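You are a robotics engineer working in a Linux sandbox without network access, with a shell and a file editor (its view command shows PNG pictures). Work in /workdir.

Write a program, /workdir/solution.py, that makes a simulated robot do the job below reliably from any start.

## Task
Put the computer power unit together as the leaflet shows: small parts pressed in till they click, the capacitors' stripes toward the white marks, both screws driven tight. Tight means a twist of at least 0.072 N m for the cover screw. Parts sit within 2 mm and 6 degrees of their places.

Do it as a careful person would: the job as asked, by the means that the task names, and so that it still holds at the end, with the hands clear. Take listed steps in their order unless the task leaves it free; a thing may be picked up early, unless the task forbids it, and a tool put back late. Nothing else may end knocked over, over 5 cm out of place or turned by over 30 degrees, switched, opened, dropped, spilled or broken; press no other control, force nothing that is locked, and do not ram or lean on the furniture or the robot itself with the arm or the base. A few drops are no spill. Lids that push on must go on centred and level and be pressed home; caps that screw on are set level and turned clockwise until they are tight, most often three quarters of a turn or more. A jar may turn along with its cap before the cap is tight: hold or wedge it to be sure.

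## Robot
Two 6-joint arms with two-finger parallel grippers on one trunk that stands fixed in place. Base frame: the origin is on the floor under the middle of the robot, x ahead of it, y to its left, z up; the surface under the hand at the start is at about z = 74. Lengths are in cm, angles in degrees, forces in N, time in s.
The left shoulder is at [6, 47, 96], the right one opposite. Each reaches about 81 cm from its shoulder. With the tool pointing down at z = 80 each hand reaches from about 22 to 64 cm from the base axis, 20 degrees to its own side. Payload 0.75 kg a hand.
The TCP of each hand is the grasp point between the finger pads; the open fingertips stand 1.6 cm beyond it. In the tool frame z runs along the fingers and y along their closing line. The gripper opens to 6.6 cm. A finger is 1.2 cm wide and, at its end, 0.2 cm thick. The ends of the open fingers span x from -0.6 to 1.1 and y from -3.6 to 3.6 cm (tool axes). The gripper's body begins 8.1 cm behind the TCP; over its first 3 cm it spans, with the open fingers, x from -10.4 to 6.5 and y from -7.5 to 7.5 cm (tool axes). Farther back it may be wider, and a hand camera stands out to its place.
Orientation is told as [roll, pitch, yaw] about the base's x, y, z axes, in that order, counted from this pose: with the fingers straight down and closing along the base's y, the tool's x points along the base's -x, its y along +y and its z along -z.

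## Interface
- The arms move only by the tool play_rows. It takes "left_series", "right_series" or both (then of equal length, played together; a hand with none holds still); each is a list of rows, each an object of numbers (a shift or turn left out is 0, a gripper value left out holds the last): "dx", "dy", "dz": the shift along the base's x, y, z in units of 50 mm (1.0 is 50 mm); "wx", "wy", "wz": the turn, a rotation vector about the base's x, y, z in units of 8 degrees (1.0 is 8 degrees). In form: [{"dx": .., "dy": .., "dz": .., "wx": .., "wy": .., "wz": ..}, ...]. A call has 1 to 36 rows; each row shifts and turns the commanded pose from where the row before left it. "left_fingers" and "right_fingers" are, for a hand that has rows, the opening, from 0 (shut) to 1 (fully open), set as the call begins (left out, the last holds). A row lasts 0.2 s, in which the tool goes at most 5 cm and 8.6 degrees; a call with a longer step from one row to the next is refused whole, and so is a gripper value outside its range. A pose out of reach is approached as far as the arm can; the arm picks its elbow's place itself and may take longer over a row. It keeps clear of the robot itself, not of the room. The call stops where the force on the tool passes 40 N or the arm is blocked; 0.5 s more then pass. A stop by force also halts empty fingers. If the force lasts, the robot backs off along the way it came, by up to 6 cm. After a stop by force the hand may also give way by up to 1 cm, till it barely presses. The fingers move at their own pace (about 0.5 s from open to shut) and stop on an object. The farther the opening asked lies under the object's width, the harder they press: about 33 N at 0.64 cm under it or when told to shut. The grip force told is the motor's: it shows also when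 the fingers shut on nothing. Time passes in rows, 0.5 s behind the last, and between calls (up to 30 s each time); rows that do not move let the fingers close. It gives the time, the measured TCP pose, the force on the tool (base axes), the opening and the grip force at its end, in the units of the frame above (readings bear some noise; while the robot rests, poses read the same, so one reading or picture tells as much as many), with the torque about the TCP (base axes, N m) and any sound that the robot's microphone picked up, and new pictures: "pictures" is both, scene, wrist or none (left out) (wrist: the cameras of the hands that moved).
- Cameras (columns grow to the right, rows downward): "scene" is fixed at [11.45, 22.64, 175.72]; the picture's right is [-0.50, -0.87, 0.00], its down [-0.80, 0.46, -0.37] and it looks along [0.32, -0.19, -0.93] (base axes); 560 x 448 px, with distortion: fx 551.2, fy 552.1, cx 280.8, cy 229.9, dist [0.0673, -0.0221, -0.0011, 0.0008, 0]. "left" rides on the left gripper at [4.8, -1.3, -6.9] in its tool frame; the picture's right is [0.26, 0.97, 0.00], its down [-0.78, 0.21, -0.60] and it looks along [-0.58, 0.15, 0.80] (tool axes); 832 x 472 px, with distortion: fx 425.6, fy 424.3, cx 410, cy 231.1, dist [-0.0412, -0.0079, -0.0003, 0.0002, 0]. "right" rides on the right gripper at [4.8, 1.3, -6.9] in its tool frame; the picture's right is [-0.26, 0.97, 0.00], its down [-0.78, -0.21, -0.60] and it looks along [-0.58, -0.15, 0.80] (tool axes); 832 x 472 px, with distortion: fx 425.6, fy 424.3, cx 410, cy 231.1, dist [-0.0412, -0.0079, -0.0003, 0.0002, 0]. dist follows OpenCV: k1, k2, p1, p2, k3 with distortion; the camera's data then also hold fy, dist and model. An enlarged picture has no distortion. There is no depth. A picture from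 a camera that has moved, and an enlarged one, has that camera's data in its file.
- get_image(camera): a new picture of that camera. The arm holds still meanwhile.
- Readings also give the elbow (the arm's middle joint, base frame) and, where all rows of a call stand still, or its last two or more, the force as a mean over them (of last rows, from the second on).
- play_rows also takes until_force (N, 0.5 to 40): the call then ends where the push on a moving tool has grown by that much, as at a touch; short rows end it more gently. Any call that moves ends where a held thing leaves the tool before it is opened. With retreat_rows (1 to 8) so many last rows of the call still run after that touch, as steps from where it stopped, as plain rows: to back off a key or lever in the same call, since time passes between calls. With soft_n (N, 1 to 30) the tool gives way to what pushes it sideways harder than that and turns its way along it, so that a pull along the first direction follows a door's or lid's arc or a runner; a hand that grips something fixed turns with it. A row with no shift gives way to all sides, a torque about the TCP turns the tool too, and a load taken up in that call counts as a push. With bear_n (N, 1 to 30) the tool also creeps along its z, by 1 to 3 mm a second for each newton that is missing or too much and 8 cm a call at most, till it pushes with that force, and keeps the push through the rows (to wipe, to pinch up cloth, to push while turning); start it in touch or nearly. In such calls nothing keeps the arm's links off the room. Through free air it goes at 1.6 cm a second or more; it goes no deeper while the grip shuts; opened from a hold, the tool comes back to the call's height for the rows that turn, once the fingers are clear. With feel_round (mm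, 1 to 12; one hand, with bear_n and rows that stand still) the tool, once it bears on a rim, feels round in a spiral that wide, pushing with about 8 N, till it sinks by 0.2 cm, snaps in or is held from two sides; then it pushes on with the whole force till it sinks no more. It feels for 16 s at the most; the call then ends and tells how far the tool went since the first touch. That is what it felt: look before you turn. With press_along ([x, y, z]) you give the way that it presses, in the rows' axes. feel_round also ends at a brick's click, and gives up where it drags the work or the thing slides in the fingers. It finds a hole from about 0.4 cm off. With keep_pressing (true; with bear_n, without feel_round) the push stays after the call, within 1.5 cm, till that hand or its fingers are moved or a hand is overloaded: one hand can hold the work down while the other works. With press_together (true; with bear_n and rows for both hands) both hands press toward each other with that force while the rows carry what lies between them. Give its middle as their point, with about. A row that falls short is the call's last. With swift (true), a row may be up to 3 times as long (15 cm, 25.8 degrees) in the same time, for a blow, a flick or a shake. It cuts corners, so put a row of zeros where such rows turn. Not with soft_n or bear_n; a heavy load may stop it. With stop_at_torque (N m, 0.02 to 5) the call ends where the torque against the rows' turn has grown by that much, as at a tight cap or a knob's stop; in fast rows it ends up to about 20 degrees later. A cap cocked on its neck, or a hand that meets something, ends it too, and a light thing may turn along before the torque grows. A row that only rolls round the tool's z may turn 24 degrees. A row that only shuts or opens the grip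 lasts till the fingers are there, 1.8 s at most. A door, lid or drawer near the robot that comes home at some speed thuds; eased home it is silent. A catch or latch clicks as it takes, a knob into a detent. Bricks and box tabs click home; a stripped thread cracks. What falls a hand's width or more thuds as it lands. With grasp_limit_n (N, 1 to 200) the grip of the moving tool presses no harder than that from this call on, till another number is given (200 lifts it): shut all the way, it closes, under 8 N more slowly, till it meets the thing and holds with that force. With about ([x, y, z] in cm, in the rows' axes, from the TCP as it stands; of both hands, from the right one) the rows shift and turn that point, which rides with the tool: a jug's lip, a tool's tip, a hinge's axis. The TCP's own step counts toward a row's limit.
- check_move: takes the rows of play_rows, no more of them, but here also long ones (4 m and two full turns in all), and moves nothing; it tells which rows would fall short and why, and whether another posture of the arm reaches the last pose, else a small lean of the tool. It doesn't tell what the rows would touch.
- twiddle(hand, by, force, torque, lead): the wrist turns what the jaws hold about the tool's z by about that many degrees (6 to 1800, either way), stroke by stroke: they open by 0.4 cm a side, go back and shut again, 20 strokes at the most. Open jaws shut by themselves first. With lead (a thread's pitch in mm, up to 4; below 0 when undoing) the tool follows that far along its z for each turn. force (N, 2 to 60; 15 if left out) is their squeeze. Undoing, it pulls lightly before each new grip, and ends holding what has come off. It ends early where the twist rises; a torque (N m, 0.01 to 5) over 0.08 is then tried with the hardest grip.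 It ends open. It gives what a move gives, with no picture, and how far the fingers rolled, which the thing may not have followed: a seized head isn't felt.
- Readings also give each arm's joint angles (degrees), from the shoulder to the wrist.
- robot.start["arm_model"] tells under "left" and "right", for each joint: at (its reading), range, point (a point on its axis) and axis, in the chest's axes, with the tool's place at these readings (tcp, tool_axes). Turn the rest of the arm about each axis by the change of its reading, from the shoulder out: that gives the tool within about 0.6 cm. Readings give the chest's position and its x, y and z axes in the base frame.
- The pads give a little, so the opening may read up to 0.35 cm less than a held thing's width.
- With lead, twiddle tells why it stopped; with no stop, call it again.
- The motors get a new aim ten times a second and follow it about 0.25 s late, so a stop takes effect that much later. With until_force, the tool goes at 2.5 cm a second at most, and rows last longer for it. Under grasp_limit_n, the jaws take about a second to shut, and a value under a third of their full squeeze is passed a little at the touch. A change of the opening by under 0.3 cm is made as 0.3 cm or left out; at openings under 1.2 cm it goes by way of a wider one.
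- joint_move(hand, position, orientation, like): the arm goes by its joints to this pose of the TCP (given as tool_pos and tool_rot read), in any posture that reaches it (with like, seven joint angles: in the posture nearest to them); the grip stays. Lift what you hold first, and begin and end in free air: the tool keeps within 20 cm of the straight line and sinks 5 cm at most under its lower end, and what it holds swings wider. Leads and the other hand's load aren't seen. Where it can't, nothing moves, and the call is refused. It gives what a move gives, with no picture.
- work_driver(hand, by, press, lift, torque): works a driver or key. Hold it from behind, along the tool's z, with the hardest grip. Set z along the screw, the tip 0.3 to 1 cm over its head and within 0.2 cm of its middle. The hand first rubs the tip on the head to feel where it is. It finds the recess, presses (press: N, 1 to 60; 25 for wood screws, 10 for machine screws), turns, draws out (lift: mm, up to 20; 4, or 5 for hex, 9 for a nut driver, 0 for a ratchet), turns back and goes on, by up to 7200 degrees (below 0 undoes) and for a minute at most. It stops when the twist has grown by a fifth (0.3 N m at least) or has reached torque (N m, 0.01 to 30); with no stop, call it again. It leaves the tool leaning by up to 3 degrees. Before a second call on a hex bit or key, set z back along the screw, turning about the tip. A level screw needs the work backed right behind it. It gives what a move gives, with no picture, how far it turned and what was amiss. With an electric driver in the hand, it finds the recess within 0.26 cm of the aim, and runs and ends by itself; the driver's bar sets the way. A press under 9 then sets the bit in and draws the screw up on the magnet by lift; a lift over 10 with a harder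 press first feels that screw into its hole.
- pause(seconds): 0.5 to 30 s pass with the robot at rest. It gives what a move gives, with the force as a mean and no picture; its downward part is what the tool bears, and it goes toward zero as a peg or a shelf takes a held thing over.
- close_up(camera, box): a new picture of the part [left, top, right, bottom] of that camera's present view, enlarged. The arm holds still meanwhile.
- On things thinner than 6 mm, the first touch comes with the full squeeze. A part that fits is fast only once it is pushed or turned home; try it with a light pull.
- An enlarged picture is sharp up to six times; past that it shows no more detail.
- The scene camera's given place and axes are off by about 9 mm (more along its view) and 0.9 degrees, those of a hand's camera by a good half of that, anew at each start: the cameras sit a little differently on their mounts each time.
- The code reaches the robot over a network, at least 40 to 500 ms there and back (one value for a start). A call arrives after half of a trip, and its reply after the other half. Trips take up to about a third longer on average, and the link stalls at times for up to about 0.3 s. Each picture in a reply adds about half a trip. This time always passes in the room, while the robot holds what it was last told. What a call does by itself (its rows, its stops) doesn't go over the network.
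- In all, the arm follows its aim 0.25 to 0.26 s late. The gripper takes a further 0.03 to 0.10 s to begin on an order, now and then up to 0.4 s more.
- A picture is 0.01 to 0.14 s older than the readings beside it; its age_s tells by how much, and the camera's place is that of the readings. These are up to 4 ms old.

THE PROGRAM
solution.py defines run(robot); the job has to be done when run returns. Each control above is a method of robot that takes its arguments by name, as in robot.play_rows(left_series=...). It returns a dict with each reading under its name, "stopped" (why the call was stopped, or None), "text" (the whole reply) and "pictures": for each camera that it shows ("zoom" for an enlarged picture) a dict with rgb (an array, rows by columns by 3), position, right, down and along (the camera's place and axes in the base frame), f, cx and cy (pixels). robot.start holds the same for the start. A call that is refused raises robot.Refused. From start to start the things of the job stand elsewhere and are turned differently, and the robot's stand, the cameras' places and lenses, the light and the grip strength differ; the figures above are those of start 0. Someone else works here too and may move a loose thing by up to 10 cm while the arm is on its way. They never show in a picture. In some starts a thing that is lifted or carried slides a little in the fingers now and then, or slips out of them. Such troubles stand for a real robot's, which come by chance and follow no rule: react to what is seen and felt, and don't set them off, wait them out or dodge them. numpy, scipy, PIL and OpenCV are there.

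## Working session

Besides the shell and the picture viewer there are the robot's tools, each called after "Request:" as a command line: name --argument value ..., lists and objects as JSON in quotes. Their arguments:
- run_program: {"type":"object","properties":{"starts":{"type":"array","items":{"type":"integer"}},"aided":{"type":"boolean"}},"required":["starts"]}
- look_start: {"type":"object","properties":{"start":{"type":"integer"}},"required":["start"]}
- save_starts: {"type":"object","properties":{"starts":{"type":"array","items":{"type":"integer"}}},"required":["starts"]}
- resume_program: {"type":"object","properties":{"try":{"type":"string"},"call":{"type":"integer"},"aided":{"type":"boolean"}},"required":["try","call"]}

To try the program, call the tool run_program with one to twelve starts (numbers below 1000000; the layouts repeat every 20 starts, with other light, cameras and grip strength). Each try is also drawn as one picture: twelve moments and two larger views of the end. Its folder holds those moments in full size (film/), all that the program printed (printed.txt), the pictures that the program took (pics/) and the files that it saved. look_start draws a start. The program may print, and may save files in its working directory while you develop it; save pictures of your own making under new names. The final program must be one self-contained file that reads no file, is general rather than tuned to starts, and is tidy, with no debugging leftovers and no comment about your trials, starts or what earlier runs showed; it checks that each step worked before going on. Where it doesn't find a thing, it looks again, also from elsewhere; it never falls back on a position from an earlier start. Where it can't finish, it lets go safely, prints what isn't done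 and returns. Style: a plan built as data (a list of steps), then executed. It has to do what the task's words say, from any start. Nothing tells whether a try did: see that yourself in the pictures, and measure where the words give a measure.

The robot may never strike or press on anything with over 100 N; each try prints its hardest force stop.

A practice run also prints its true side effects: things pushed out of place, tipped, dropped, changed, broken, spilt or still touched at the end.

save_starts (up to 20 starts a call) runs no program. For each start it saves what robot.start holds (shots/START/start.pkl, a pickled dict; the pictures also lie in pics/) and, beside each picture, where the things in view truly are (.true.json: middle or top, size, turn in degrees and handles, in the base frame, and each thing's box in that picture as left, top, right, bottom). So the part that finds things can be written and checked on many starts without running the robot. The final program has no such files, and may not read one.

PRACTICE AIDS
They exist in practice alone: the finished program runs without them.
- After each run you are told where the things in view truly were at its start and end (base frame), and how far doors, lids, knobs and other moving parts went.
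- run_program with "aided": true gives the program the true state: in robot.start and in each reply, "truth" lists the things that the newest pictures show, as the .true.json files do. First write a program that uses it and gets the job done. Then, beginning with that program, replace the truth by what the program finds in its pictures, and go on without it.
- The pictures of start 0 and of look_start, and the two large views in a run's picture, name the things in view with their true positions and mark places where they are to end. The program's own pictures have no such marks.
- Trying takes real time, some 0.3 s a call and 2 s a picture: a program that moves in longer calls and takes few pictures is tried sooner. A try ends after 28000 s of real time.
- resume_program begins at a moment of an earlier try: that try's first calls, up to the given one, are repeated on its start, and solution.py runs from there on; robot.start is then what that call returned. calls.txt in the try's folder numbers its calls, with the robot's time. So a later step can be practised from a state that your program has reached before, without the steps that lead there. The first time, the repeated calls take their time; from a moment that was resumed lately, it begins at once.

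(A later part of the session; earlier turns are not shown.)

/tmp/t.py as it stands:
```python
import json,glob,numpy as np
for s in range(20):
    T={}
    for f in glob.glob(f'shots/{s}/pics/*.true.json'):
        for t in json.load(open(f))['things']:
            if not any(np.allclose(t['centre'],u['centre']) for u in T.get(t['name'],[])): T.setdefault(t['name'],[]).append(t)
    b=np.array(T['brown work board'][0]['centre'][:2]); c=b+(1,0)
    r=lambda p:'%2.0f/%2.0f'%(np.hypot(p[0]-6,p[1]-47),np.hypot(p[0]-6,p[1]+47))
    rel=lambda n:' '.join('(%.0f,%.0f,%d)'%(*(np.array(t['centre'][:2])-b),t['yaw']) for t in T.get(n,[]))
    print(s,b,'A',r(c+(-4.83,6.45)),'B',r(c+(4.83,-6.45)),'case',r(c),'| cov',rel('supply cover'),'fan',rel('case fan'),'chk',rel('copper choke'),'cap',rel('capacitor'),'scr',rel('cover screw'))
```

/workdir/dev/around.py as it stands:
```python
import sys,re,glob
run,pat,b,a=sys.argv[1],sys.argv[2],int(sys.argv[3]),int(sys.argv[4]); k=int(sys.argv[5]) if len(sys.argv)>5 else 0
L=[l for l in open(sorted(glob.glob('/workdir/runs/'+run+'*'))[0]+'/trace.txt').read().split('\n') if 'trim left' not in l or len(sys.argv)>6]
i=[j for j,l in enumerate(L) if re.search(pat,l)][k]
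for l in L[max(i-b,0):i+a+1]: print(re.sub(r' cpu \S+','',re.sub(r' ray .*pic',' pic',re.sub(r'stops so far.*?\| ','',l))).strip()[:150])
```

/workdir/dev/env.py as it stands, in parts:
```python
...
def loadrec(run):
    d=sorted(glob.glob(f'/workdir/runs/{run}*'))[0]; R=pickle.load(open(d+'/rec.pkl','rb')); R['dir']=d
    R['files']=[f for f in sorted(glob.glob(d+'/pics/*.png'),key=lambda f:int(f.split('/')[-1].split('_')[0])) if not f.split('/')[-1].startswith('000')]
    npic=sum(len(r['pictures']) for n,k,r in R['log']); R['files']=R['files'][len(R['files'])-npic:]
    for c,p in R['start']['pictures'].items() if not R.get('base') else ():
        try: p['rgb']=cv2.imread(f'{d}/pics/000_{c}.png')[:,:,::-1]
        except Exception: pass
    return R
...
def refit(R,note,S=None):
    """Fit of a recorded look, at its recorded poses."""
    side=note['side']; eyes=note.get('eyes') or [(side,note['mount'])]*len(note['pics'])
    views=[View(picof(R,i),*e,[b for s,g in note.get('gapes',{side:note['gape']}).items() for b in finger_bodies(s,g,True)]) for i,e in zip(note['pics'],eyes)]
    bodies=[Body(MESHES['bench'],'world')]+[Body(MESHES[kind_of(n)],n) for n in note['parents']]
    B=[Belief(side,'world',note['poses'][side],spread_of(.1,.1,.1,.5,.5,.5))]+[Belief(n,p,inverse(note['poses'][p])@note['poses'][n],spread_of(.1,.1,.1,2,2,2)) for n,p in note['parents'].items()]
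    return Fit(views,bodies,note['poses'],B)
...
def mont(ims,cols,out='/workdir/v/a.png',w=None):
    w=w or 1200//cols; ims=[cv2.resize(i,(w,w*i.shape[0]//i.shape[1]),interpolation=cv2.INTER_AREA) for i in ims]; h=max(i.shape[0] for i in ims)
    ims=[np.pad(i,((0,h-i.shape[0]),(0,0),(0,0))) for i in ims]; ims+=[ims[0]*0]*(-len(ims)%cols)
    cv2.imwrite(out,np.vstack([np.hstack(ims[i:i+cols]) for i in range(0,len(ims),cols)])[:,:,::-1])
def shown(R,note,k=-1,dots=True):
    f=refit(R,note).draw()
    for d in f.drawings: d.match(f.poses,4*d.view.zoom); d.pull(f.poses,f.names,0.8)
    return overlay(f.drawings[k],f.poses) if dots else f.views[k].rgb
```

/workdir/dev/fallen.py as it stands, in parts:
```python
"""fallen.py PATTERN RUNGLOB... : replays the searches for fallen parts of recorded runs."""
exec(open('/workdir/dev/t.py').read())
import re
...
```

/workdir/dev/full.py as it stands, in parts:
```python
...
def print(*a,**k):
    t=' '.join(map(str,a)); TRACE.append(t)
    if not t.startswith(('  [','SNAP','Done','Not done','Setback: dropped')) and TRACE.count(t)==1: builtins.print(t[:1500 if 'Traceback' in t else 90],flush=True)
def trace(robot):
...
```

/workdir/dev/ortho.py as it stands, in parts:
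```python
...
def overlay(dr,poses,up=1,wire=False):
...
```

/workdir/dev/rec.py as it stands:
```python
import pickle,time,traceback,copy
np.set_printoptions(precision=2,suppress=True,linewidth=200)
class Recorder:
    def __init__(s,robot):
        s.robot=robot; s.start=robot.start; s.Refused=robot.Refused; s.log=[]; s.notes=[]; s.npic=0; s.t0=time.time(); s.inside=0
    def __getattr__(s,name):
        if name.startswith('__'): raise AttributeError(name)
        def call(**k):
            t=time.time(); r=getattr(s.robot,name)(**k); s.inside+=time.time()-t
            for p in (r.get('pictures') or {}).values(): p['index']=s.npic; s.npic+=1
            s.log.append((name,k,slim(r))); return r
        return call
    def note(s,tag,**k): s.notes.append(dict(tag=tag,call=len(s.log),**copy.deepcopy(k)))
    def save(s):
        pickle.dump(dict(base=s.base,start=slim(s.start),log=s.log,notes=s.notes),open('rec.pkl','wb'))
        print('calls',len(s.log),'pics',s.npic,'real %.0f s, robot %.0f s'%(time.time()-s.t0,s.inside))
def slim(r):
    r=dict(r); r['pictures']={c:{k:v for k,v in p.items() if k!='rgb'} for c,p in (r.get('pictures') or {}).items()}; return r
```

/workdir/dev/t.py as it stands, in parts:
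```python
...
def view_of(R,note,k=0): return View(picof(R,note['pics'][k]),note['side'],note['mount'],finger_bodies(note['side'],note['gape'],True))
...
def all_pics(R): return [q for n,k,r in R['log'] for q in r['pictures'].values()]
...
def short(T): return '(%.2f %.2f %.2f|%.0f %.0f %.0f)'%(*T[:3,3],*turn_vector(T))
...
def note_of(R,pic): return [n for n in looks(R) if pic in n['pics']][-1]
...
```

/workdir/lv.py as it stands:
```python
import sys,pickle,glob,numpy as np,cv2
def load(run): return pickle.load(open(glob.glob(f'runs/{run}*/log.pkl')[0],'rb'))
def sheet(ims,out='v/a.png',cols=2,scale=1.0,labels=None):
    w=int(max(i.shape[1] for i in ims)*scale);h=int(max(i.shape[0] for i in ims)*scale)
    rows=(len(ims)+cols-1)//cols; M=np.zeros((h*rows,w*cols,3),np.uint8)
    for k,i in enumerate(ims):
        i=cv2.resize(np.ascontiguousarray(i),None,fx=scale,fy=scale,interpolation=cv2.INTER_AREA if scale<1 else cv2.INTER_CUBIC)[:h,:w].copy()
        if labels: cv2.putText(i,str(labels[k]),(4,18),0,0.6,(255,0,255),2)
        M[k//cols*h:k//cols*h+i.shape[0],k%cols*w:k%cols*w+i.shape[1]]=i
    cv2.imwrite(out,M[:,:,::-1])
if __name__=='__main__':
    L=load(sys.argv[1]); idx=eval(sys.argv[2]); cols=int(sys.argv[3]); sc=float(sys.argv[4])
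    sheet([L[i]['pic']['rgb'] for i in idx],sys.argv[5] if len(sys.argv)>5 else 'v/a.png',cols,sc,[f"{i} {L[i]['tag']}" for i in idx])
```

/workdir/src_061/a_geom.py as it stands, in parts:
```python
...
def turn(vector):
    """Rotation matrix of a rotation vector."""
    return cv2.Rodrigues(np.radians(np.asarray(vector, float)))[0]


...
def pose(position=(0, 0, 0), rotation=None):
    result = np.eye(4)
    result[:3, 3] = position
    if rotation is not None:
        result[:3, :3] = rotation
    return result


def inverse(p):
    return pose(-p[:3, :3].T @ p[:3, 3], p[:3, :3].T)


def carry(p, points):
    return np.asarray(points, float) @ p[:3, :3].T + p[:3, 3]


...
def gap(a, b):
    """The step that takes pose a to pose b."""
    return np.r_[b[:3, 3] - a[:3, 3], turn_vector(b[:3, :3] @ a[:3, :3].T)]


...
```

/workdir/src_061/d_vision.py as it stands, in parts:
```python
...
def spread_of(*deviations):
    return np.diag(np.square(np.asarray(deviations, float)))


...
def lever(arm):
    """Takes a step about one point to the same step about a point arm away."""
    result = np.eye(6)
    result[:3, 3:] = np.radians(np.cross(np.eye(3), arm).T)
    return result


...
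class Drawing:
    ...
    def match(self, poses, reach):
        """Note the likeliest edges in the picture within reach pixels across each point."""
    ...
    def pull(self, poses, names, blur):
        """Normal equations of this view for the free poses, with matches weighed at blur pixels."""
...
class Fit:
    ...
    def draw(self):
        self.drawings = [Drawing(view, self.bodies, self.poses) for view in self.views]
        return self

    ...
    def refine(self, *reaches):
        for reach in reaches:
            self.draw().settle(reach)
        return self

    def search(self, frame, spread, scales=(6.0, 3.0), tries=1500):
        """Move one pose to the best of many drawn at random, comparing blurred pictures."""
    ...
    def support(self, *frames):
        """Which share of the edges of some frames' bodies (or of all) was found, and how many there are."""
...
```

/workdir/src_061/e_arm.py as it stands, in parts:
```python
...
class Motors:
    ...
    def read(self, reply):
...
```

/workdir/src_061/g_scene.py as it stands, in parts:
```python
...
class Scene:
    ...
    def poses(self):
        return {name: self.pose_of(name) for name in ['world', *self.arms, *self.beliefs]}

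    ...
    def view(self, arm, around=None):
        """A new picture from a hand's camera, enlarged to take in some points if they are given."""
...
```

```bash
cd /workdir && python3 dev/around.py 061_start123 'fan has slipped' 32 22 0 | cut -c1-140
```

```text
[589 t1087] PLAY left True: heard: snap
[590 t1088] pressed None clicked 1
SNAP s7 call 592
Done: press in the second capacitor.
[595 t1099] travel left (11.56 31.59 27.06|-156 -32 -30) q [  28   26   66  -29   85 -127]
[596 t1099] look lw reg 0.75/454 pic 170
[598 t1107] travel left (4.05 31.45 17.65|27 163 18) q [ 28  13 101 -20  59  18]
[600 t1107] look lwz reg 0.80/376 fan 0.87/353 (10.78 33.77 0.01|-0 -1 113) pic 172
[600 t1107] examined fan (11.90 33.75 -0.02|0 -0 112)
[603 t1110] PLAN fan left lean 0>0 w2.5 final False to (-11.08 1.81 -0.03|0 0 120)
[604 t1114] travel left (11.90 33.67 11.97|-99 -150 -1) q [ 16  36  73  -2  72 -51]
[606 t1114] look lwz reg 0.73/130 fan 0.87/336 (10.74 33.76 0.03|-0 -1 113) pic 174
[609 t1119] look lz reg 0.78/60 fan 0.89/166 (10.75 33.76 0.03|-0 -1 113) pic 175
[617 t1132] look lz reg 0.73/30 fan 0.90/143 (10.53 33.72 2.72|0 -0 113) pic 176
[617 t1132] picked fan opening 2.41 True slide [-0.    0.   -0.17  0.53 -0.3  -0.01]
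[618 t1138] travel left (-10.64 1.70 10.93|90 156 -0) q [60 39 69 -1 73  0]
[620 t1138] look lwz reg 0.73/1307 fan 0.57/284 (-11.80 1.90 2.39|-1 -0 120) pic 178
[626 t1148] look lwz reg 0.70/1855 fan 0.85/335 (-11.97 1.58 -0.09|-0 -0 120) pic 180
[628 t1154] travel left (-11.17 3.17 27.17|31 -154 25) q [49 24 67 26 85 70]
[629 t1154] look lw reg 0.72/1112 pic 181
[631 t1158] travel left (-18.75 -3.04 17.08|-27 154 5) q [ 79  39  60 -25  86 102]
[633 t1158] look lwz reg 0.75/2847 fan 0.87/429 (-11.96 1.61 -0.09|-0 0 120) pic 183
[633 t1158] examined fan (-10.99 1.60 -0.02|0 0 120)
[636 t1162] PLAN fan right lean 0>0 w2.5 final True to (-1.22 -6.01 1.88|0 0 -0)
[638 t1176] travel right (-11.01 1.60 12.25|155 -91 0) q [ 62  47  52   1  82 -55]
[640 t1176] look rwz reg 0.78/2118 fan 0.75/245 (-11.98 1.62 -0.11|-1 0 120) pic 185
[643 t1182] look rz reg 0.78/1081 fan 0.76/140 (-11.99 1.63 -0.11|-1 0 120) pic 186
[650 t1194] look rz reg 0.79/899 fan 0.82/136 (-12.04 1.44 2.64|-0 0 120) pic 187
[650 t1194] picked fan opening 2.41 True slide [-0.04  0.02 -0.08 -0.16  1.31 -0.55]
[652 t1201] travel right (-0.90 -5.52 19.32|-1 -179 1) q [49 46 41  2 95 51]
[654 t1201] look rwz reg 0.75/1297 fan 0.52/194 (-3.06 -5.56 10.59|-0 7 -0) pic 189
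[655 t1206] PLAY right False: stopped in row 9 (right hand): the held thing left the tool; the commanded pose is now the measured one
Setback: the fan has slipped.
[657 t1209] FORGET fan
[659 t1212] travel right (-2.41 -7.41 24.35|-31 -154 -25) q [39 34 57 29 89 63]
[661 t1212] look rwz reg 0.73/2795 pic 191
[663 t1218] travel right (-9.09 -6.39 22.68|-59 164 -21) q [ 61  33  58 -12  95  23]
[665 t1218] look rwz reg 0.73/2707 pic 193
[665 t1218] fallen fan False False up False
[667 t1229] travel right (-2.49 -8.17 18.41|-4 -155 -20) q [39 41 55 28 93 43]
[668 t1229] look rw reg 0.67/1313 pic 194
[670 t1232] travel right (-1.79 -8.38 16.40|-4 -155 -21) q [38 43 56 28 91 41]
[671 t1232] look rw reg 0.65/1338 pic 195
[673 t1236] travel right (-7.50 -8.52 15.72|-6 -143 -18) q [39 41 65 36 94 42]
[674 t1236] look rw reg 0.62/1143 pic 196
[676 t1240] travel right (5.37 -7.23 16.49|-58 -149 -32) q [34 43 55 29 75 73]
[677 t1240] look rw reg 0.62/1002 pic 197
[680 t1244] travel right (-0.51 2.44 16.09|-56 -136 -35) q [42 50 47 40 74 81]
[681 t1244] look rw reg 0.76/1236 pic 198
[683 t1248] travel right (2.02 -17.37 15.92|-25 -142 -8) q [ 27  49  49  28 108  52]
[684 t1248] look rw reg 0.68/524 pic 199
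[686 t1252] travel right (-10.70 3.40 16.70|-4 -155 -21) q [53 50 42 29 90 57]
[687 t1252] look rw reg 0.76/1292 pic 200
[690 t1258] travel right (5.96 3.18 16.31|-104 -115 -48) q [ 44  46  55  28  49 118]
[691 t1258] look rw reg 0.77/1161 pic 201
```

```bash
cd /workdir && export OMP_NUM_THREADS=1 OPENBLAS_NUM_THREADS=1; rm -f v/a.png; cat > /tmp/f1.py <<'E'
exec(open('/workdir/dev/t.py').read())
ims=[]
for run,ps in (('061_start115',(168,170,171,173,177,179,180,183)),('061_start123',(188,189,191,193))):
    R=loadrec(run); A=all_pics(R)
    for p in ps:
        q=[x for x in A if x.get('index',x.get('n',None))==p]
        n=note_of(R,p); k=n['pics'].index(p) if p in n['pics'] else -1
        im=shown(R,n)[k] if 0 else view_of(R,n,k).rgb
        im=cv2.resize(im,(520,295),interpolation=cv2.INTER_AREA); cv2.putText(im,str(p),(5,25),0,0.8,(255,255,0),2); ims.append(im)
mont(ims,3)
E
python3 /tmp/f1.py
```

```text
(no output)
```

View /workdir/v/a.png

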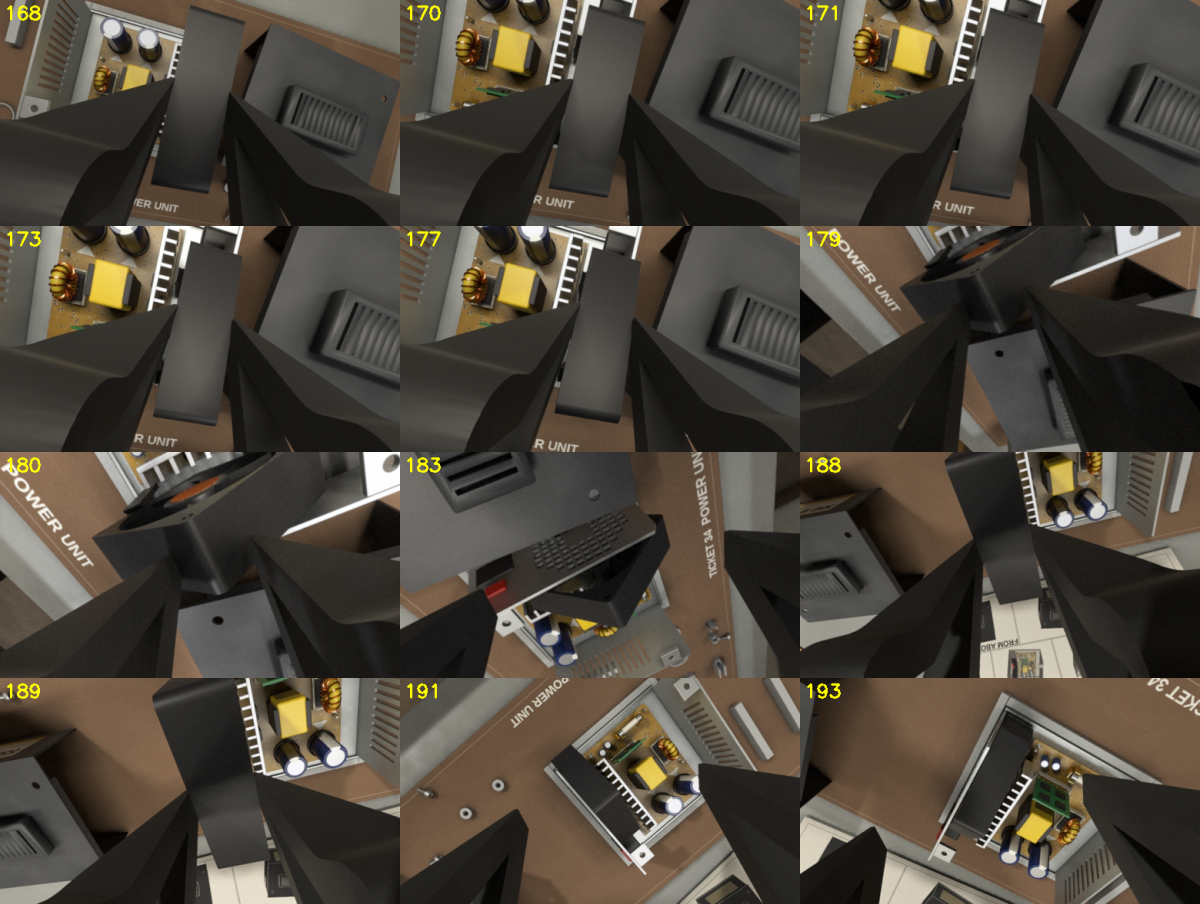

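```bash
cd /workdir && export OMP_NUM_THREADS=1 OPENBLAS_NUM_THREADS=1; rm -f v/a.png; grep -n "def shown" -A8 dev/off.py dev/env.py | head -30; grep -n "def mont" -A6 dev/*.py | head -12; cat > /tmp/f2.py <<'E'
exec(open('/workdir/dev/t.py').read())
R=loadrec('061_start115'); ims=[]
for p in (166,168,170,171,177,178):
    n=note_of(R,p)
    f=refit(R,n).draw()
    for d in f.drawings: d.match(f.poses,4*d.view.zoom); d.pull(f.poses,f.names,0.8)
    im=overlay(f.drawings[-1],f.poses)[:,200:620]
    ims.append(np.ascontiguousarray(im))
    H=inverse(n['poses'][n['side']])@n['poses']['fan']; print(p,short(H))
mont(ims,3)
E
python3 /tmp/f2.py
```

```text
dev/env.py:32:def shown(R,note,k=-1,dots=True):
dev/env.py-33-    f=refit(R,note).draw()
dev/env.py-34-    for d in f.drawings: d.match(f.poses,4*d.view.zoom); d.pull(f.poses,f.names,0.8)
dev/env.py-35-    return overlay(f.drawings[k],f.poses) if dots else f.views[k].rgb
dev/env.py:28:def mont(ims,cols,out='/workdir/v/a.png',w=None):
dev/env.py-29-    w=w or 1200//cols; ims=[cv2.resize(i,(w,w*i.shape[0]//i.shape[1]),interpolation=cv2.INTER_AREA) for i in ims]; h=max(i.shape[0] for i in ims)
dev/env.py-30-    ims=[np.pad(i,((0,h-i.shape[0]),(0,0),(0,0))) for i in ims]; ims+=[ims[0]*0]*(-len(ims)%cols)
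dev/env.py-31-    cv2.imwrite(out,np.vstack([np.hstack(ims[i:i+cols]) for i in range(0,len(ims),cols)])[:,:,::-1])
dev/env.py-32-def shown(R,note,k=-1,dots=True):
dev/env.py-33-    f=refit(R,note).draw()
dev/env.py-34-    for d in f.drawings: d.match(f.poses,4*d.view.zoom); d.pull(f.poses,f.names,0.8)
166 (-4.15 0.01 7.17|171 1 57)
168 (-3.43 0.02 7.86|-174 -0 -45)
170 (-3.44 0.02 7.86|-174 -0 -45)
171 (-3.53 0.02 7.71|174 0 47)
177 (-4.31 -0.03 7.17|-170 -1 -58)
178 (-4.37 -0.03 7.14|-170 -1 -59)
```

View /workdir/v/a.png

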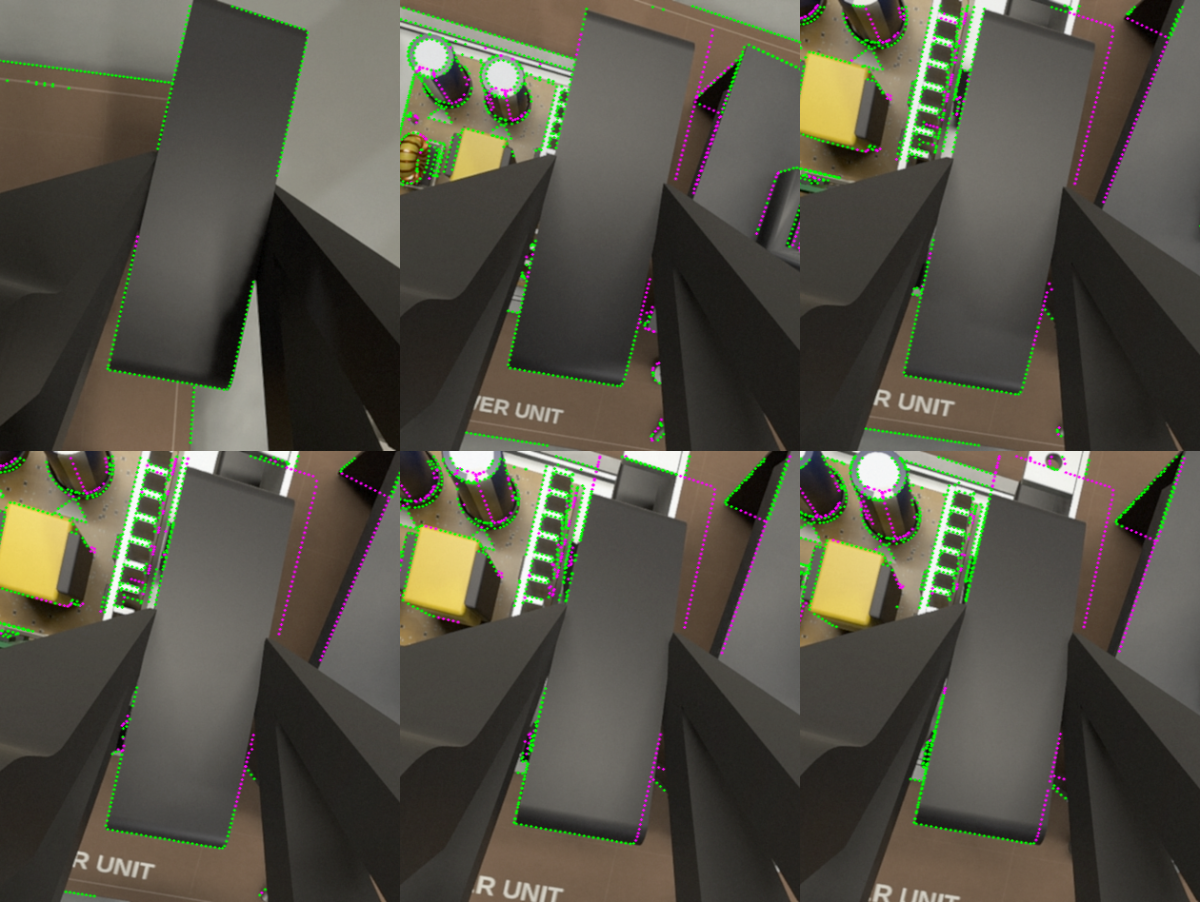

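```bash
cd /workdir && python3 - <<'E'
import glob,re
for d in sorted(glob.glob('/workdir/runs/0[56][0-9]_start*'))+sorted(glob.glob('/workdir/runs/049*')):
    try: L=open(d+'/trace.txt').read().split('\n')
    except: continue
    idx=[i for i,l in enumerate(L) if 'PLAN fan' in l and 'final True' in l]
    for i in idx[:1]:
        seg=[]
        for l in L[i:]:
            seg.append(l)
            if l.startswith(('Done','Setback')): break
        lean=re.search(r'(left|right) lean (\S+)',L[i]).group(0)
        k=[j for j,l in enumerate(seg) if 'picked fan' in l]
        if not k: print(d[-12:],lean,'no pick'); continue
        sup=[re.search(r'fan (\S+)/\d+ \(\S+ \S+ (\S+)\|(\S+) (\S+) ',l) for l in seg[k[0]-1:] if ' look ' in l]
        print(d.split('/')[-1][4:],lean,' '.join('%s(%s)'%(m.group(1)[1:],m.group(4)) for m in sup if m)[:110],seg[-1][:4])
E
```

```text
start80 left lean 15>15 .86(0) .81(0) .79(0) .79(-0) .77(0) .89(-1) .90(-1) Done
start81 left lean 0>0 .93(0) .85(1) .70(-0) .65(-0) .38(0) .91(-0) .91(-0) Done
start82 left lean 22>23 .89(1) .81(0) .81(-0) .83(-1) .68(1) .93(0) .90(0) Done
start83 right lean 0>0 .85(1) .55(6) .55(-0) .59(-3) .80(-11) .89(-1) .88(1) .91(0) .72(-0) Done
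/053_start85 right lean 8>8 no pick
start87 left lean 22>23 .83(1) .61(0) .61(1) .64(0) .70(-2) .71(0) .70(0) Done
start88 right lean 15>15 .91(1) .83(-0) .77(0) .85(1) .92(0) .92(1) .89(0) Done
start89 right lean 7>8 .91(-1) .89(0) .82(-0) .80(-1) .91(-0) .63(2) .84(0) Done
start91 left lean 0>0 .67(-1) .70(1) .60(0) .71(-1) .78(0) .63(0) .62(0) Done
start92 right lean 8>7 .90(1) .89(0) .90(-0) .83(-1) .89(0) .65(0) .65(0) Done
start100 left lean 15>15 .88(2) .60(0) .72(-7) .65(1) .88(-0) .90(-0) Done
start101 left lean 0>0 .91(-0) .87(1) .72(0) .65(0) .91(0) .90(0) Done
start102 left lean 22>22 .91(0) .87(0) .86(-0) .86(0) .89(-0) .89(-0) Done
start103 right lean 0>0 .84(2) .85(-0) .83(-1) .88(-1) .90(0) .89(-0) Done
start104 left lean 15>15 .91(0) .66(-2) .64(0) .60(0) .92(-1) .87(-1) Done
start93 left lean 22>23 .86(-0) .59(1) .61(0) .64(0) .89(0) .89(-0) Done
start94 left lean 0>0 .92(0) .88(-1) .90(0) .82(0) .90(-0) .90(-0) Done
start95 left lean 30>30 .84(0) .72(-0) .66(-0) .50(-0) .72(-0) .72(-0) Done
start96 left lean 7>8 .91(2) .80(-1) .86(-0) .76(-0) .92(0) .91(-0) Done
start98 right lean 8>8 .89(1) .71(2) .61(0) .69(-4) .71(0) .73(0) Done
start99 left lean 30>30 .81(-0) .83(1) .76(0) .87(0) .90(0) .90(0) Done
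start105 right lean 7>8 .82(1) .78(0) .82(1) .81(-1) .73(-1) .88(-0) .90(-0) Done
056_start106 left lean 22>22 no pick
start107 left lean 22>23 .88(1) .70(-4) .70(1) .76(0) .70(-0) .69(-0) Done
start108 right lean 8>7 .88(0) .88(-0) .90(-0) .91(-0) .81(1) .85(1) Done
start109 right lean 8>8 .81(-0) .72(2) .86(-3) .72(-0) .88(-0) .87(-0) Done
start110 left lean 15>15 .87(-1) .60(0) .61(0) .58(-1) .65(-0) .67(-0) Done
start111 left lean 0>0 .91(0) .70(1) .70(0) .69(-1) .75(-0) .75(-1) Done
start112 right lean 8>8 .92(0) .90(-0) .89(0) .84(-0) .90(1) .78(1) Done
start113 left lean 22>22 .87(-0) .72(0) .73(-0) .77(0) .92(-0) .90(-0) Done
start114 left lean 0>0 .89(2) .86(-1) .88(-0) .85(1) .89(-0) .89(-0) Done
start116 left lean 7>7 .91(0) .83(0) .88(-1) .89(0) .89(-0) .88(-0) Done
start117 right lean 7>8 .82(1) .80(0) .84(-0) .79(-1) .65(0) .66(0) Done
start115 left lean 38>38 .87(-1) .55(-8) .55(-0) .54(0) .51(2) .54(-0) .43(4) .41(0) .39(1) .38(-0) .51(2) .47(-0) .42(-1) Setb
start118 right lean 7>8 .89(1) .86(1) .88(0) .76(-1) .82(-0) .74(-1) Done
061_start119 left lean 37>37 no pick
start120 left lean 15>14 .90(-1) .79(0) .79(0) .79(0) .87(0) .90(-0) Done
start121 left lean 0>0 .85(-1) .82(0) .85(0) .83(0) .74(-0) .92(-0) Done
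061_start122 left lean 22>23 no pick
start123 right lean 0>0 .82(0) .52(7) Setb
start124 left lean 22>22 .70(0) .89(1) .86(-0) .89(-1) .72(-0) .89(-0) Done
start125 right lean 15>15 .88(0) .87(-0) .87(0) .88(0) .68(-1) .66(-2) Done
start126 left lean 22>23 .87(1) .70(0) .74(0) .74(-0) .60(0) .62(0) Done
start127 left lean 22>23 .87(1) .75(0) .77(-0) .81(0) .65(-0) .72(-1) Done
start128 right lean 8>8 .82(2) .80(-1) .85(0) .87(-0) .69(1) .69(1) Done
start68 right lean 8>7 .83(2) .83(-0) .86(0) .89(-0) .86(0) .68(1) .70(0) Done
start69 right lean 8>7 .86(1) .88(0) .88(-0) .79(-1) .90(1) .63(0) .66(-0) Done
start70 left lean 15>15 .89(0) .62(0) .62(0) .60(-0) .65(-0) .70(-0) .73(-0) Done
start73 left lean 22>22 .91(0) .69(0) .71(0) .78(0) .78(0) .79(-0) .91(-0) Done
start74 left lean 0>0 .66(1) .89(-1) .90(0) .82(1) .91(-0) .90(0) .90(1) Done
start75 left lean 30>30 .90(-1) .74(0) .74(0) .69(-0) .64(-0) .68(-0) .72(-0) Done
start76 left lean 7>8 .89(2) .85(-0) .90(-0) .82(-0) .90(-1) .92(0) .87(-0) Done
start77 right lean 7>8 .92(0) .91(-1) .90(1) .79(-0) .92(0) .80(1) .60(1) Setb
start78 right lean 8>8 .80(0) .76(1) .85(0) .72(-0) .85(-0) .67(-0) .68(0) Done
start79 left lean 30>30 .82(1) .70(1) .74(0) .87(-0) .83(0) .88(0) .89(-0) Done
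```

```bash
cd /workdir && export OMP_NUM_THREADS=1 OPENBLAS_NUM_THREADS=1; sed -n 1,31p dev/env.py | cut -c1-220; cat dev/off.py | cut -c1-220 | head -40; cat dev/hooks.py | cut -c1-200
```

```text
import sys,glob,pickle,time
for _f in sorted(glob.glob('/workdir/src/*.py')): exec(compile(open(_f).read(),_f,'exec'))
exec(open('/workdir/dev/ortho.py').read())
sys.path.insert(0,'/workdir')
from lv import load,sheet
np.set_printoptions(precision=2,suppress=True,linewidth=200)
def campose(p,W): return pose(p['position']-np.array(W),Rotation.from_matrix(np.c_[p['right'],p['down'],p['along']]).as_matrix())
def readpose(r,h): return pose(r[h+'_tool_pos'],Rotation.from_euler('xyz',r[h+'_tool_rot'],degrees=True).as_matrix()@DOWN)
def loadrec(run):
    d=sorted(glob.glob(f'/workdir/runs/{run}*'))[0]; R=pickle.load(open(d+'/rec.pkl','rb')); R['dir']=d
    R['files']=[f for f in sorted(glob.glob(d+'/pics/*.png'),key=lambda f:int(f.split('/')[-1].split('_')[0])) if not f.split('/')[-1].startswith('000')]
    npic=sum(len(r['pictures']) for n,k,r in R['log']); R['files']=R['files'][len(R['files'])-npic:]
    for c,p in R['start']['pictures'].items() if not R.get('base') else ():
        try: p['rgb']=cv2.imread(f'{d}/pics/000_{c}.png')[:,:,::-1]
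        except Exception: pass
    return R
def picof(R,p):
    if isinstance(p,int): p=[q for n,k,r in R['log'] for q in r['pictures'].values()][p]
    return dict(p,rgb=np.ascontiguousarray(cv2.imread(R['files'][p['index']])[:,:,::-1]))
def refit(R,note,S=None):
    """Fit of a recorded look, at its recorded poses."""
    side=note['side']; eyes=note.get('eyes') or [(side,note['mount'])]*len(note['pics'])
    views=[View(picof(R,i),*e,[b for s,g in note.get('gapes',{side:note['gape']}).items() for b in finger_bodies(s,g,True)]) for i,e in zip(note['pics'],eyes)]
    bodies=[Body(MESHES['bench'],'world')]+[Body(MESHES[kind_of(n)],n) for n in note['parents']]
    B=[Belief(side,'world',note['poses'][side],spread_of(.1,.1,.1,.5,.5,.5))]+[Belief(n,p,inverse(note['poses'][p])@note['poses'][n],spread_of(.1,.1,.1,2,2,2)) for n,p in note['parents'].items()]
    return Fit(views,bodies,note['poses'],B)
def looks(R): return [n for n in R['notes'] if n['tag']=='look']
def mont(ims,cols,out='/workdir/v/a.png',w=None):
    w=w or 1200//cols; ims=[cv2.resize(i,(w,w*i.shape[0]//i.shape[1]),interpolation=cv2.INTER_AREA) for i in ims]; h=max(i.shape[0] for i in ims)
    ims=[np.pad(i,((0,h-i.shape[0]),(0,0),(0,0))) for i in ims]; ims+=[ims[0]*0]*(-len(ims)%cols)
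    cv2.imwrite(out,np.vstack([np.hstack(ims[i:i+cols]) for i in range(0,len(ims),cols)])[:,:,::-1])
exec(open('/workdir/dev/env.py').read())
class Fake:
    def __init__(s,R): s.start=R['start']
def truth_of(R):
    T={}
    for r in [R['start']]+[l[2] for l in R['log']]:
        for t in r.get('truth') or []:
            if not any(u['centre']==t['centre'] for u in T.get(t['name'],[])): T.setdefault(t['name'],[]).append(t)
    return T
def survey_views(R):
    """yields (scene, arm, tag, picture) in order, with readings set"""
    S=Scene(Fake(R)); notes={n['call']:n for n in R['notes']}
    for i,(name,k,r) in enumerate(R['log']):
        for a in S.arms.values():
            if name=='play_rows' and a.side+'_series' in k: a.read(r)
        if i+1 in notes:
            n=notes[i+1]; a=S.arms[n['side']]
            if n['tag']=='high': a.mount=n['mount']
            yield S,a,n['tag'],picof(R,r['pictures'][a.side])
def register(S,a,pic,R):
    own=View(pic,'base',a.reading@a.mount); p=R['start']['pictures']['scene']; sc=View(p,'base',camera_pose(p))
    v=View(pic,a.side,a.mount,finger_bodies(a.side,a.opening,True)); out=[]
    for stand in (inverse(locate_bench([own])),inverse(locate_bench([own,sc])),S.arms['left'].ends()[0]):
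        a.stand=stand
        f=S.fit(a,[v]); f.search(a.side,a.belief().spread,(16,8,4)).refine(12,8,5,4); out.append((f.support()[0],stand,f))
        if out[-1][0]>0.68: break
    _,a.stand,f=max(out,key=lambda o:o[0]); return f
KIND={'supply cover':'cover','case fan':'fan','capacitor':'capacitor','copper choke':'choke','cover screw':'screw'}
def instrument(robot):
    old=Scene.adopt
    def adopt(S,arm,fit):
        robot.note('look',side=arm.side,poses=fit.poses,before=S.poses(),mount=arm.mount,gape=arm.gape(),pics=[v.index for v in fit.views],eyes=[(v.frame,v.mount) for v in fit.views],gapes={s:a.gape()
        old(S,arm,fit)
    Scene.adopt=adopt
    init=View.__init__
    def vinit(v,picture,*a,**k): init(v,picture,*a,**k); v.index=picture.get('index')
    View.__init__=vinit
def snapshot(S,tag):
    st=dict(beliefs={n:tuple(b) for n,b in S.beliefs.items()},extra={k:v for k,v in vars(S).items() if k not in('robot','arms','beliefs','hold','helpers')},
            hold={k:(tuple(v) if k=='grasp' else v) for k,v in vars(S.hold).items() if k not in ('scene','arm','helper')} if S.hold else None,
            held=(type(S.hold).__name__,S.hold.arm.side) if S.hold else None,
            arms={s:{k:v for k,v in vars(a).items() if k not in('robot','kinematics','reply')} for s,a in S.arms.items()},
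            wide={s:{k:v for k,v in S.robot.start['pictures'][s].items() if k!='rgb'} for s in S.arms})
    S.robot.note('snap',name=tag,state=st); print('SNAP',tag,'call',len(S.robot.log)+S.robot.base)
def restore(robot,st):
    robot.start=dict(robot.start); robot.start['pictures']={s:dict(p,rgb=np.zeros((472,832,3),np.uint8)) for s,p in st['wide'].items()}
    S=Scene(robot); S.beliefs={n:Belief(*b) for n,b in st['beliefs'].items()}; vars(S).update(st['extra'])
    if st.get('hold'):
        cls,side=st.get('held',('Driver','right')); cls=globals()[cls]
        S.hold=cls.__new__(cls); vars(S.hold).update({k:(Grasp(*v) if k=='grasp' else v) for k,v in st['hold'].items()},scene=S,arm=S.arms[side],helper=S.arms['left'])
    for s,a in S.arms.items():
        vars(a).update(st['arms'][s])
        if 'told_mount' not in st['arms'][s]: a.told_mount=TOLD0[s]
        a.crept(a.read,robot.start)
    return S
Recorder.base=0
TOLD0={s:np.array(m) for s,m in {'left': [[0.25665787185464833, -0.7741103248157537, -0.578688121382054, 4.804037574830012], [0.9665022860761922, 0.20572887299101522, 0.1534567099456418, -1.2480795429
```

```bash
cd /workdir && cat dev/full.py | cut -c1-260; cat dev/mid.py | cut -c1-220; cat dev/drop.py | cut -c1-200
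```

```text
def short(T): return '(%.2f %.2f %.2f|%.0f %.0f %.0f)'%(*T[:3,3],*turn_vector(T))
import builtins
TRACE=[]
def print(*a,**k):
    t=' '.join(map(str,a)); TRACE.append(t)
    if not t.startswith(('  [','SNAP','Done','Not done','Setback: dropped')) and TRACE.count(t)==1: builtins.print(t[:1500 if 'Traceback' in t else 90],flush=True)
def trace(robot):
    G=globals()
    def say(*a): print('  [%d t%.0f]'%(len(robot.log)+robot.base,next((r['time'] for n,k,r in reversed(robot.log) if 'time' in r),0)),*a,flush=True)
    def wrap(owner,name,tell):
        old=owner[name] if isinstance(owner,dict) else getattr(owner,name)
        def new(*a,**k):
            t=time.process_time(); r=old(*a,**k); m=tell(r,time.process_time()-t,*a,**k)
            if m: say(m)
            return r
        owner.__setitem__(name,new) if isinstance(owner,dict) else setattr(owner,name,new)
    def look(fit,t,S,arm,around=None,wide=True,focus=None,enough=0):
        s='look %s%s reg %.2f/%d'%(arm.side[0],'w'*wide+'z'*(around is not None)+'+'*len(S.helpers),*fit.support('world',*fit.riders('case')))
        if focus: s+=' %s %.2f/%d %s'%(focus,*fit.support(focus),short(inverse(S.pose_of('case'))@S.pose_of(focus)))
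        if focus and S.hold and S.hold.name==focus: s+=' ray %s'%unit(S.pose_of(focus)[:3,3]-(arm.tool()@arm.mount)[:3,3])
        return s+' pic %s'%fit.views[-1].index
    wrap(Scene,'look',look)
    wrap(Scene,'forget',lambda r,t,S,n:'FORGET '+n)
    wrap(G,'spot_part',lambda r,t,S,a,v,n:r and 'spotted %s %s'%(n,short(S.pose_of(n))))
    wrap(G,'spot_fallen',lambda r,t,S,v,T,n:'fallen %s %s %s up %s cpu %.0f'%(n,r,r and short(S.pose_of(n)),r and S.pose_of(n)[:3,2],t))
    wrap(G,'plan_move',lambda m,t,S,n,*a:m and 'PLAN %s %s lean %.0f>%.0f w%.1f final %s to %s cpu %.0f'%(n,m.arm.side,*[math.degrees(math.acos(min(1,-(p@m.grasp.tool)[2,2]))) for p in (S.pose_of(n),m.target)],m.grasp.width,m.final,short(m.target),t))
    wrap(G,'trim',lambda r,t,a,g,p,*x:'trim left %s'%tip_error(a,g,p))
    wrap(G,'lower',lambda r,t,a,g,p,*x:'lower left %s F %s'%(tip_error(a,g,p),a.force))
    wrap(G,'press',lambda r,t,a,p,m,s=None:'pressed %s clicked %d'%(s,a.clicked))
    wrap(G,'touch_down',lambda r,t,a,g,p:'touch left %s F %s'%(tip_error(a,g,p),a.force))
    wrap(Motors,'ease',lambda r,t,a:'ease at %s F %s'%(a.tool()[:3,3],a.force))
    wrap(Hold,'pick',lambda r,t,H:'picked %s opening %.2f %s slide %s'%(H.name,H.arm.opening,r,np.round(H.slide(),2)))
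    wrap(G,'call_helper',lambda r,t,S,a,T,p:'HELPER %d way %s dist %.0f y %s cpu %.0f'%(len(S.helpers),unit((S.other(a).tool()@S.other(a).mount)[:3,3]-p),norm((S.other(a).tool()@S.other(a).mount)[:3,3]-p),T[:3,1],t))
    wrap(G,'make_room',lambda r,t,S,n:'MADE ROOM for '+n)
    wrap(G,'plan_fetch',lambda m,t,S,n:m and 'FETCH %s %s %s w%.1f span %.1f'%(n,m.arm.side,short(S.pose_of(n)@m.grasp.tool),m.grasp.width,m.grasp.span))
    wrap(G,'travel',lambda r,t,S,a,g,o=None:'travel %s %s q %s cpu %.1f'%(a.side,short(a.tool()),np.round(a.joints).astype(int),t))
    wrap(Hold,'is_stuck',lambda r,t,H:'STUCK %s'%r)
    wrap(G,'examine',lambda r,t,S,n:'examined %s %s'%(n,short(S.pose_of(n))))
    wrap(G,'sits_right',lambda r,t,S,a,n,f:'sits_right %s %s'%(r,short(S.beliefs[n].mean)))
    wrap(G,'best_stroke',lambda r,t,*a:len(a[1])>8 and 'stroke %s'%(r,))
    wrap(G,'reckon_screw',lambda r,t,S,n,turned:'turned %.0f'%turned)
    wrap(Motors,'play',lambda r,t,a,*x,**k:(not r or 'heard' in a.reply['text']) and 'PLAY %s %s: %s'%(a.side,r,' | '.join(l for l in a.reply['text'].split('\n') if any(w in l for w in ('heard','stop','reach')))[:200]))
    tw=Driver.twists
    def twists(D,c,first,span,force):
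        got=[]
        try:
            for x in tw(D,c,first,span,force): got.append(x[1]); yield x
        finally: say('twists from',first,'F',force,np.array(got))
    Driver.twists=twists
    wrap(Driver,'stroke',lambda r,t,*a:'STROKE %s'%(r,))
    wrap(Driver,'seat',lambda r,t,D,head,angle:'seated %s'%(D.scene.pose_of('driver')[:3,3]-head()))
def run(robot):
    robot=Recorder(robot); instrument(robot); trace(robot)
    try:
        if 'STATE' in globals(): S=restore(robot,STATE); pass
        else: S=Scene(robot)
        def snapped(k,f):
            def g(S,*a):
                try: f(S,*a)
                except Exception as e:
                    if not isinstance(e,Trouble): print(traceback.format_exc()[-900:])
                    raise
                snapshot(S,'s%d'%k)
            return g
        if 'experiment' in globals(): experiment(S)
        else: carry_out(S,[(t,snapped(k,f),*a) for k,(t,f,*a) in enumerate(PLAN) if FIRST<=k<=LAST])
    except Exception: print(traceback.format_exc()[-1500:])
    robot.save(); open('trace.txt','w').write('\n'.join(TRACE)+'\n')
"""mid.py RUN CALL... : replays a run offline with its own code and saves the scene as it was after those calls."""
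import sys,pickle,glob,os,io,contextlib
run,calls=sys.argv[1],sorted(map(int,sys.argv[2:]))
d=sorted(glob.glob(f'/workdir/runs/{run}*'))[0]
G={'__name__':'x'}; exec(compile(open(d+'/solution.py').read(),'sol','exec'),G)
exec(open('/workdir/dev/hooks.py').read(),G)
import cv2,numpy as np
R=pickle.load(open(d+'/rec.pkl','rb')); base=R.get('base',0)
files=[f for f in sorted(glob.glob(d+'/pics/*.png'),key=lambda f:int(f.split('/')[-1].split('_')[0])) if not f.split('/')[-1].startswith('000')]
files=files[len(files)-sum(len(r['pictures']) for n,k,r in R['log']):]
snap=[n for n in R['notes'] if n['tag']=='snap' and n['call']+base<=calls[0]][-1]
class Stop(BaseException): pass
class Player:
    Refused=Exception; base=0; log=[]
    def __init__(s): s.i=snap['call']; s.start=[r for c,k,r in R['log'][:s.i] if 'left_tool_pos' in r][-1]
    def note(s,tag,**k):
        if tag=='snap': s.state=k['state']
    def __getattr__(s,name):
        def call(**k):
            if s.i+base==calls[0]:
                G['snapshot'](S,'mid'); pickle.dump(s.state,open(f'{d}/mid{calls[0]}.pkl','wb')); print('saved',calls.pop(0),S.hold and S.hold.name)
                if not calls: raise Stop
            n,kk,r=R['log'][s.i]; s.i+=1
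            if n!=name: print('DIVERGED at',s.i+base,n,name); raise Stop
            return dict(r,pictures={c:dict(p,rgb=np.ascontiguousarray(cv2.imread(files[p['index']])[:,:,::-1])) for c,p in r['pictures'].items()})
        return call
P=Player(); S=G['restore'](P,snap['state'])
try: G['carry_out'](S,G['PLAN'][int(snap['name'][1:])+1:])
except Stop: pass
DROPS={'board','fuse','choke','card','capacitor 1','fan','cover','screw 1'}
_pick=Hold.pick
def pick(H):
    _pick(H)
    if H.name in DROPS:
        DROPS.remove(H.name); a=H.arm; rnd=np.random.default_rng(int(abs(a.reply['time'])*100)); h=rnd.uniform(1.5,3.0)
        glide(a,shifted(a.tool(),(h-3)*Z)); a.set_opening(min(a.opening+0.8,6.6),3); glide(a,shifted(a.tool(),2*Z))
        print('  [drop] %s from %.1f'%(H.name,h)); raise Trouble('dropped the '+H.name)
Hold.pick=pick
_persist=persist
def persist(S,f,*a):
    try: _persist(S,f,*a)
    except Trouble as t:
        if not a or a[0] in('board','cover'): raise
        print('SKIPPED',a[0],t)
        if S.hold: S.hold.abandon()
        if a[0] in TALL_PARTS: TALL_PARTS.remove(a[0])
PLAN=[(t,persist if f is _persist else f,*a) for t,f,*a in PLAN]
```

```bash
cd /workdir && export OMP_NUM_THREADS=1 OPENBLAS_NUM_THREADS=1; cat > /tmp/f3.py <<'E'
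exec(open('/workdir/dev/t.py').read())
def scan(run,p0,p,name='fan'):
    R=loadrec(run); n0=note_of(R,p0); n=note_of(R,p); s=n['side']
    H0=inverse(n0['poses'][s])@n0['poses'][name]; pinch=carry(H0,np.array([0,0,7.5]))
    out=[]
    for a in range(-30,31,6):
        H=pose(pinch,turn(a*Y))@pose(-pinch)@H0
        f=refit(R,n); f.poses[name]=f.poses[s]@H
        to=lever(H[:3,3]-pinch); sp=to@spread_of(.1,.03,.1,.7,4,.7)@to.T
        f.beliefs=[b._replace(mean=H,spread=sp) if b.frame==name else b for b in f.beliefs]
        f.refine(10,6,4); H1=inverse(f.poses[s])@f.poses[name]
        out.append('%d>%.0f:%.2f'%(a,gap(H0,H1)[4],f.support(name)[0]))
    print(run,p,' '.join(out))
scan('061_start115',166,168); scan('061_start115',166,170); scan('061_start115',166,177); scan('061_start123',187,189)
E
python3 /tmp/f3.py
```

```text
061_start115 168 -30>-29:0.32 -24>-23:0.32 -18>-16:0.27 -12>-10:0.42 -6>-9:0.42 0>8:0.55 6>10:0.51 12>11:0.52 18>14:0.40 24>16:0.39 30>39:0.32
061_start115 170 -30>-29:0.34 -24>-26:0.34 -18>-14:0.38 -12>-10:0.43 -6>-8:0.42 0>-2:0.32 6>9:0.51 12>11:0.52 18>12:0.52 24>25:0.27 30>31:0.27
061_start115 177 -30>-31:0.38 -24>-26:0.36 -18>-21:0.25 -12>-11:0.47 -6>-6:0.49 0>-5:0.48 6>3:0.38 12>12:0.20 18>18:0.20 24>24:0.29 30>29:0.19
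061_start123 189 -30>-26:0.45 -24>-24:0.37 -18>-15:0.44 -12>-14:0.44 -6>-8:0.51 0>1:0.90 6>9:0.55 12>9:0.55 18>13:0.38 24>19:0.33 30>26:0.32
```

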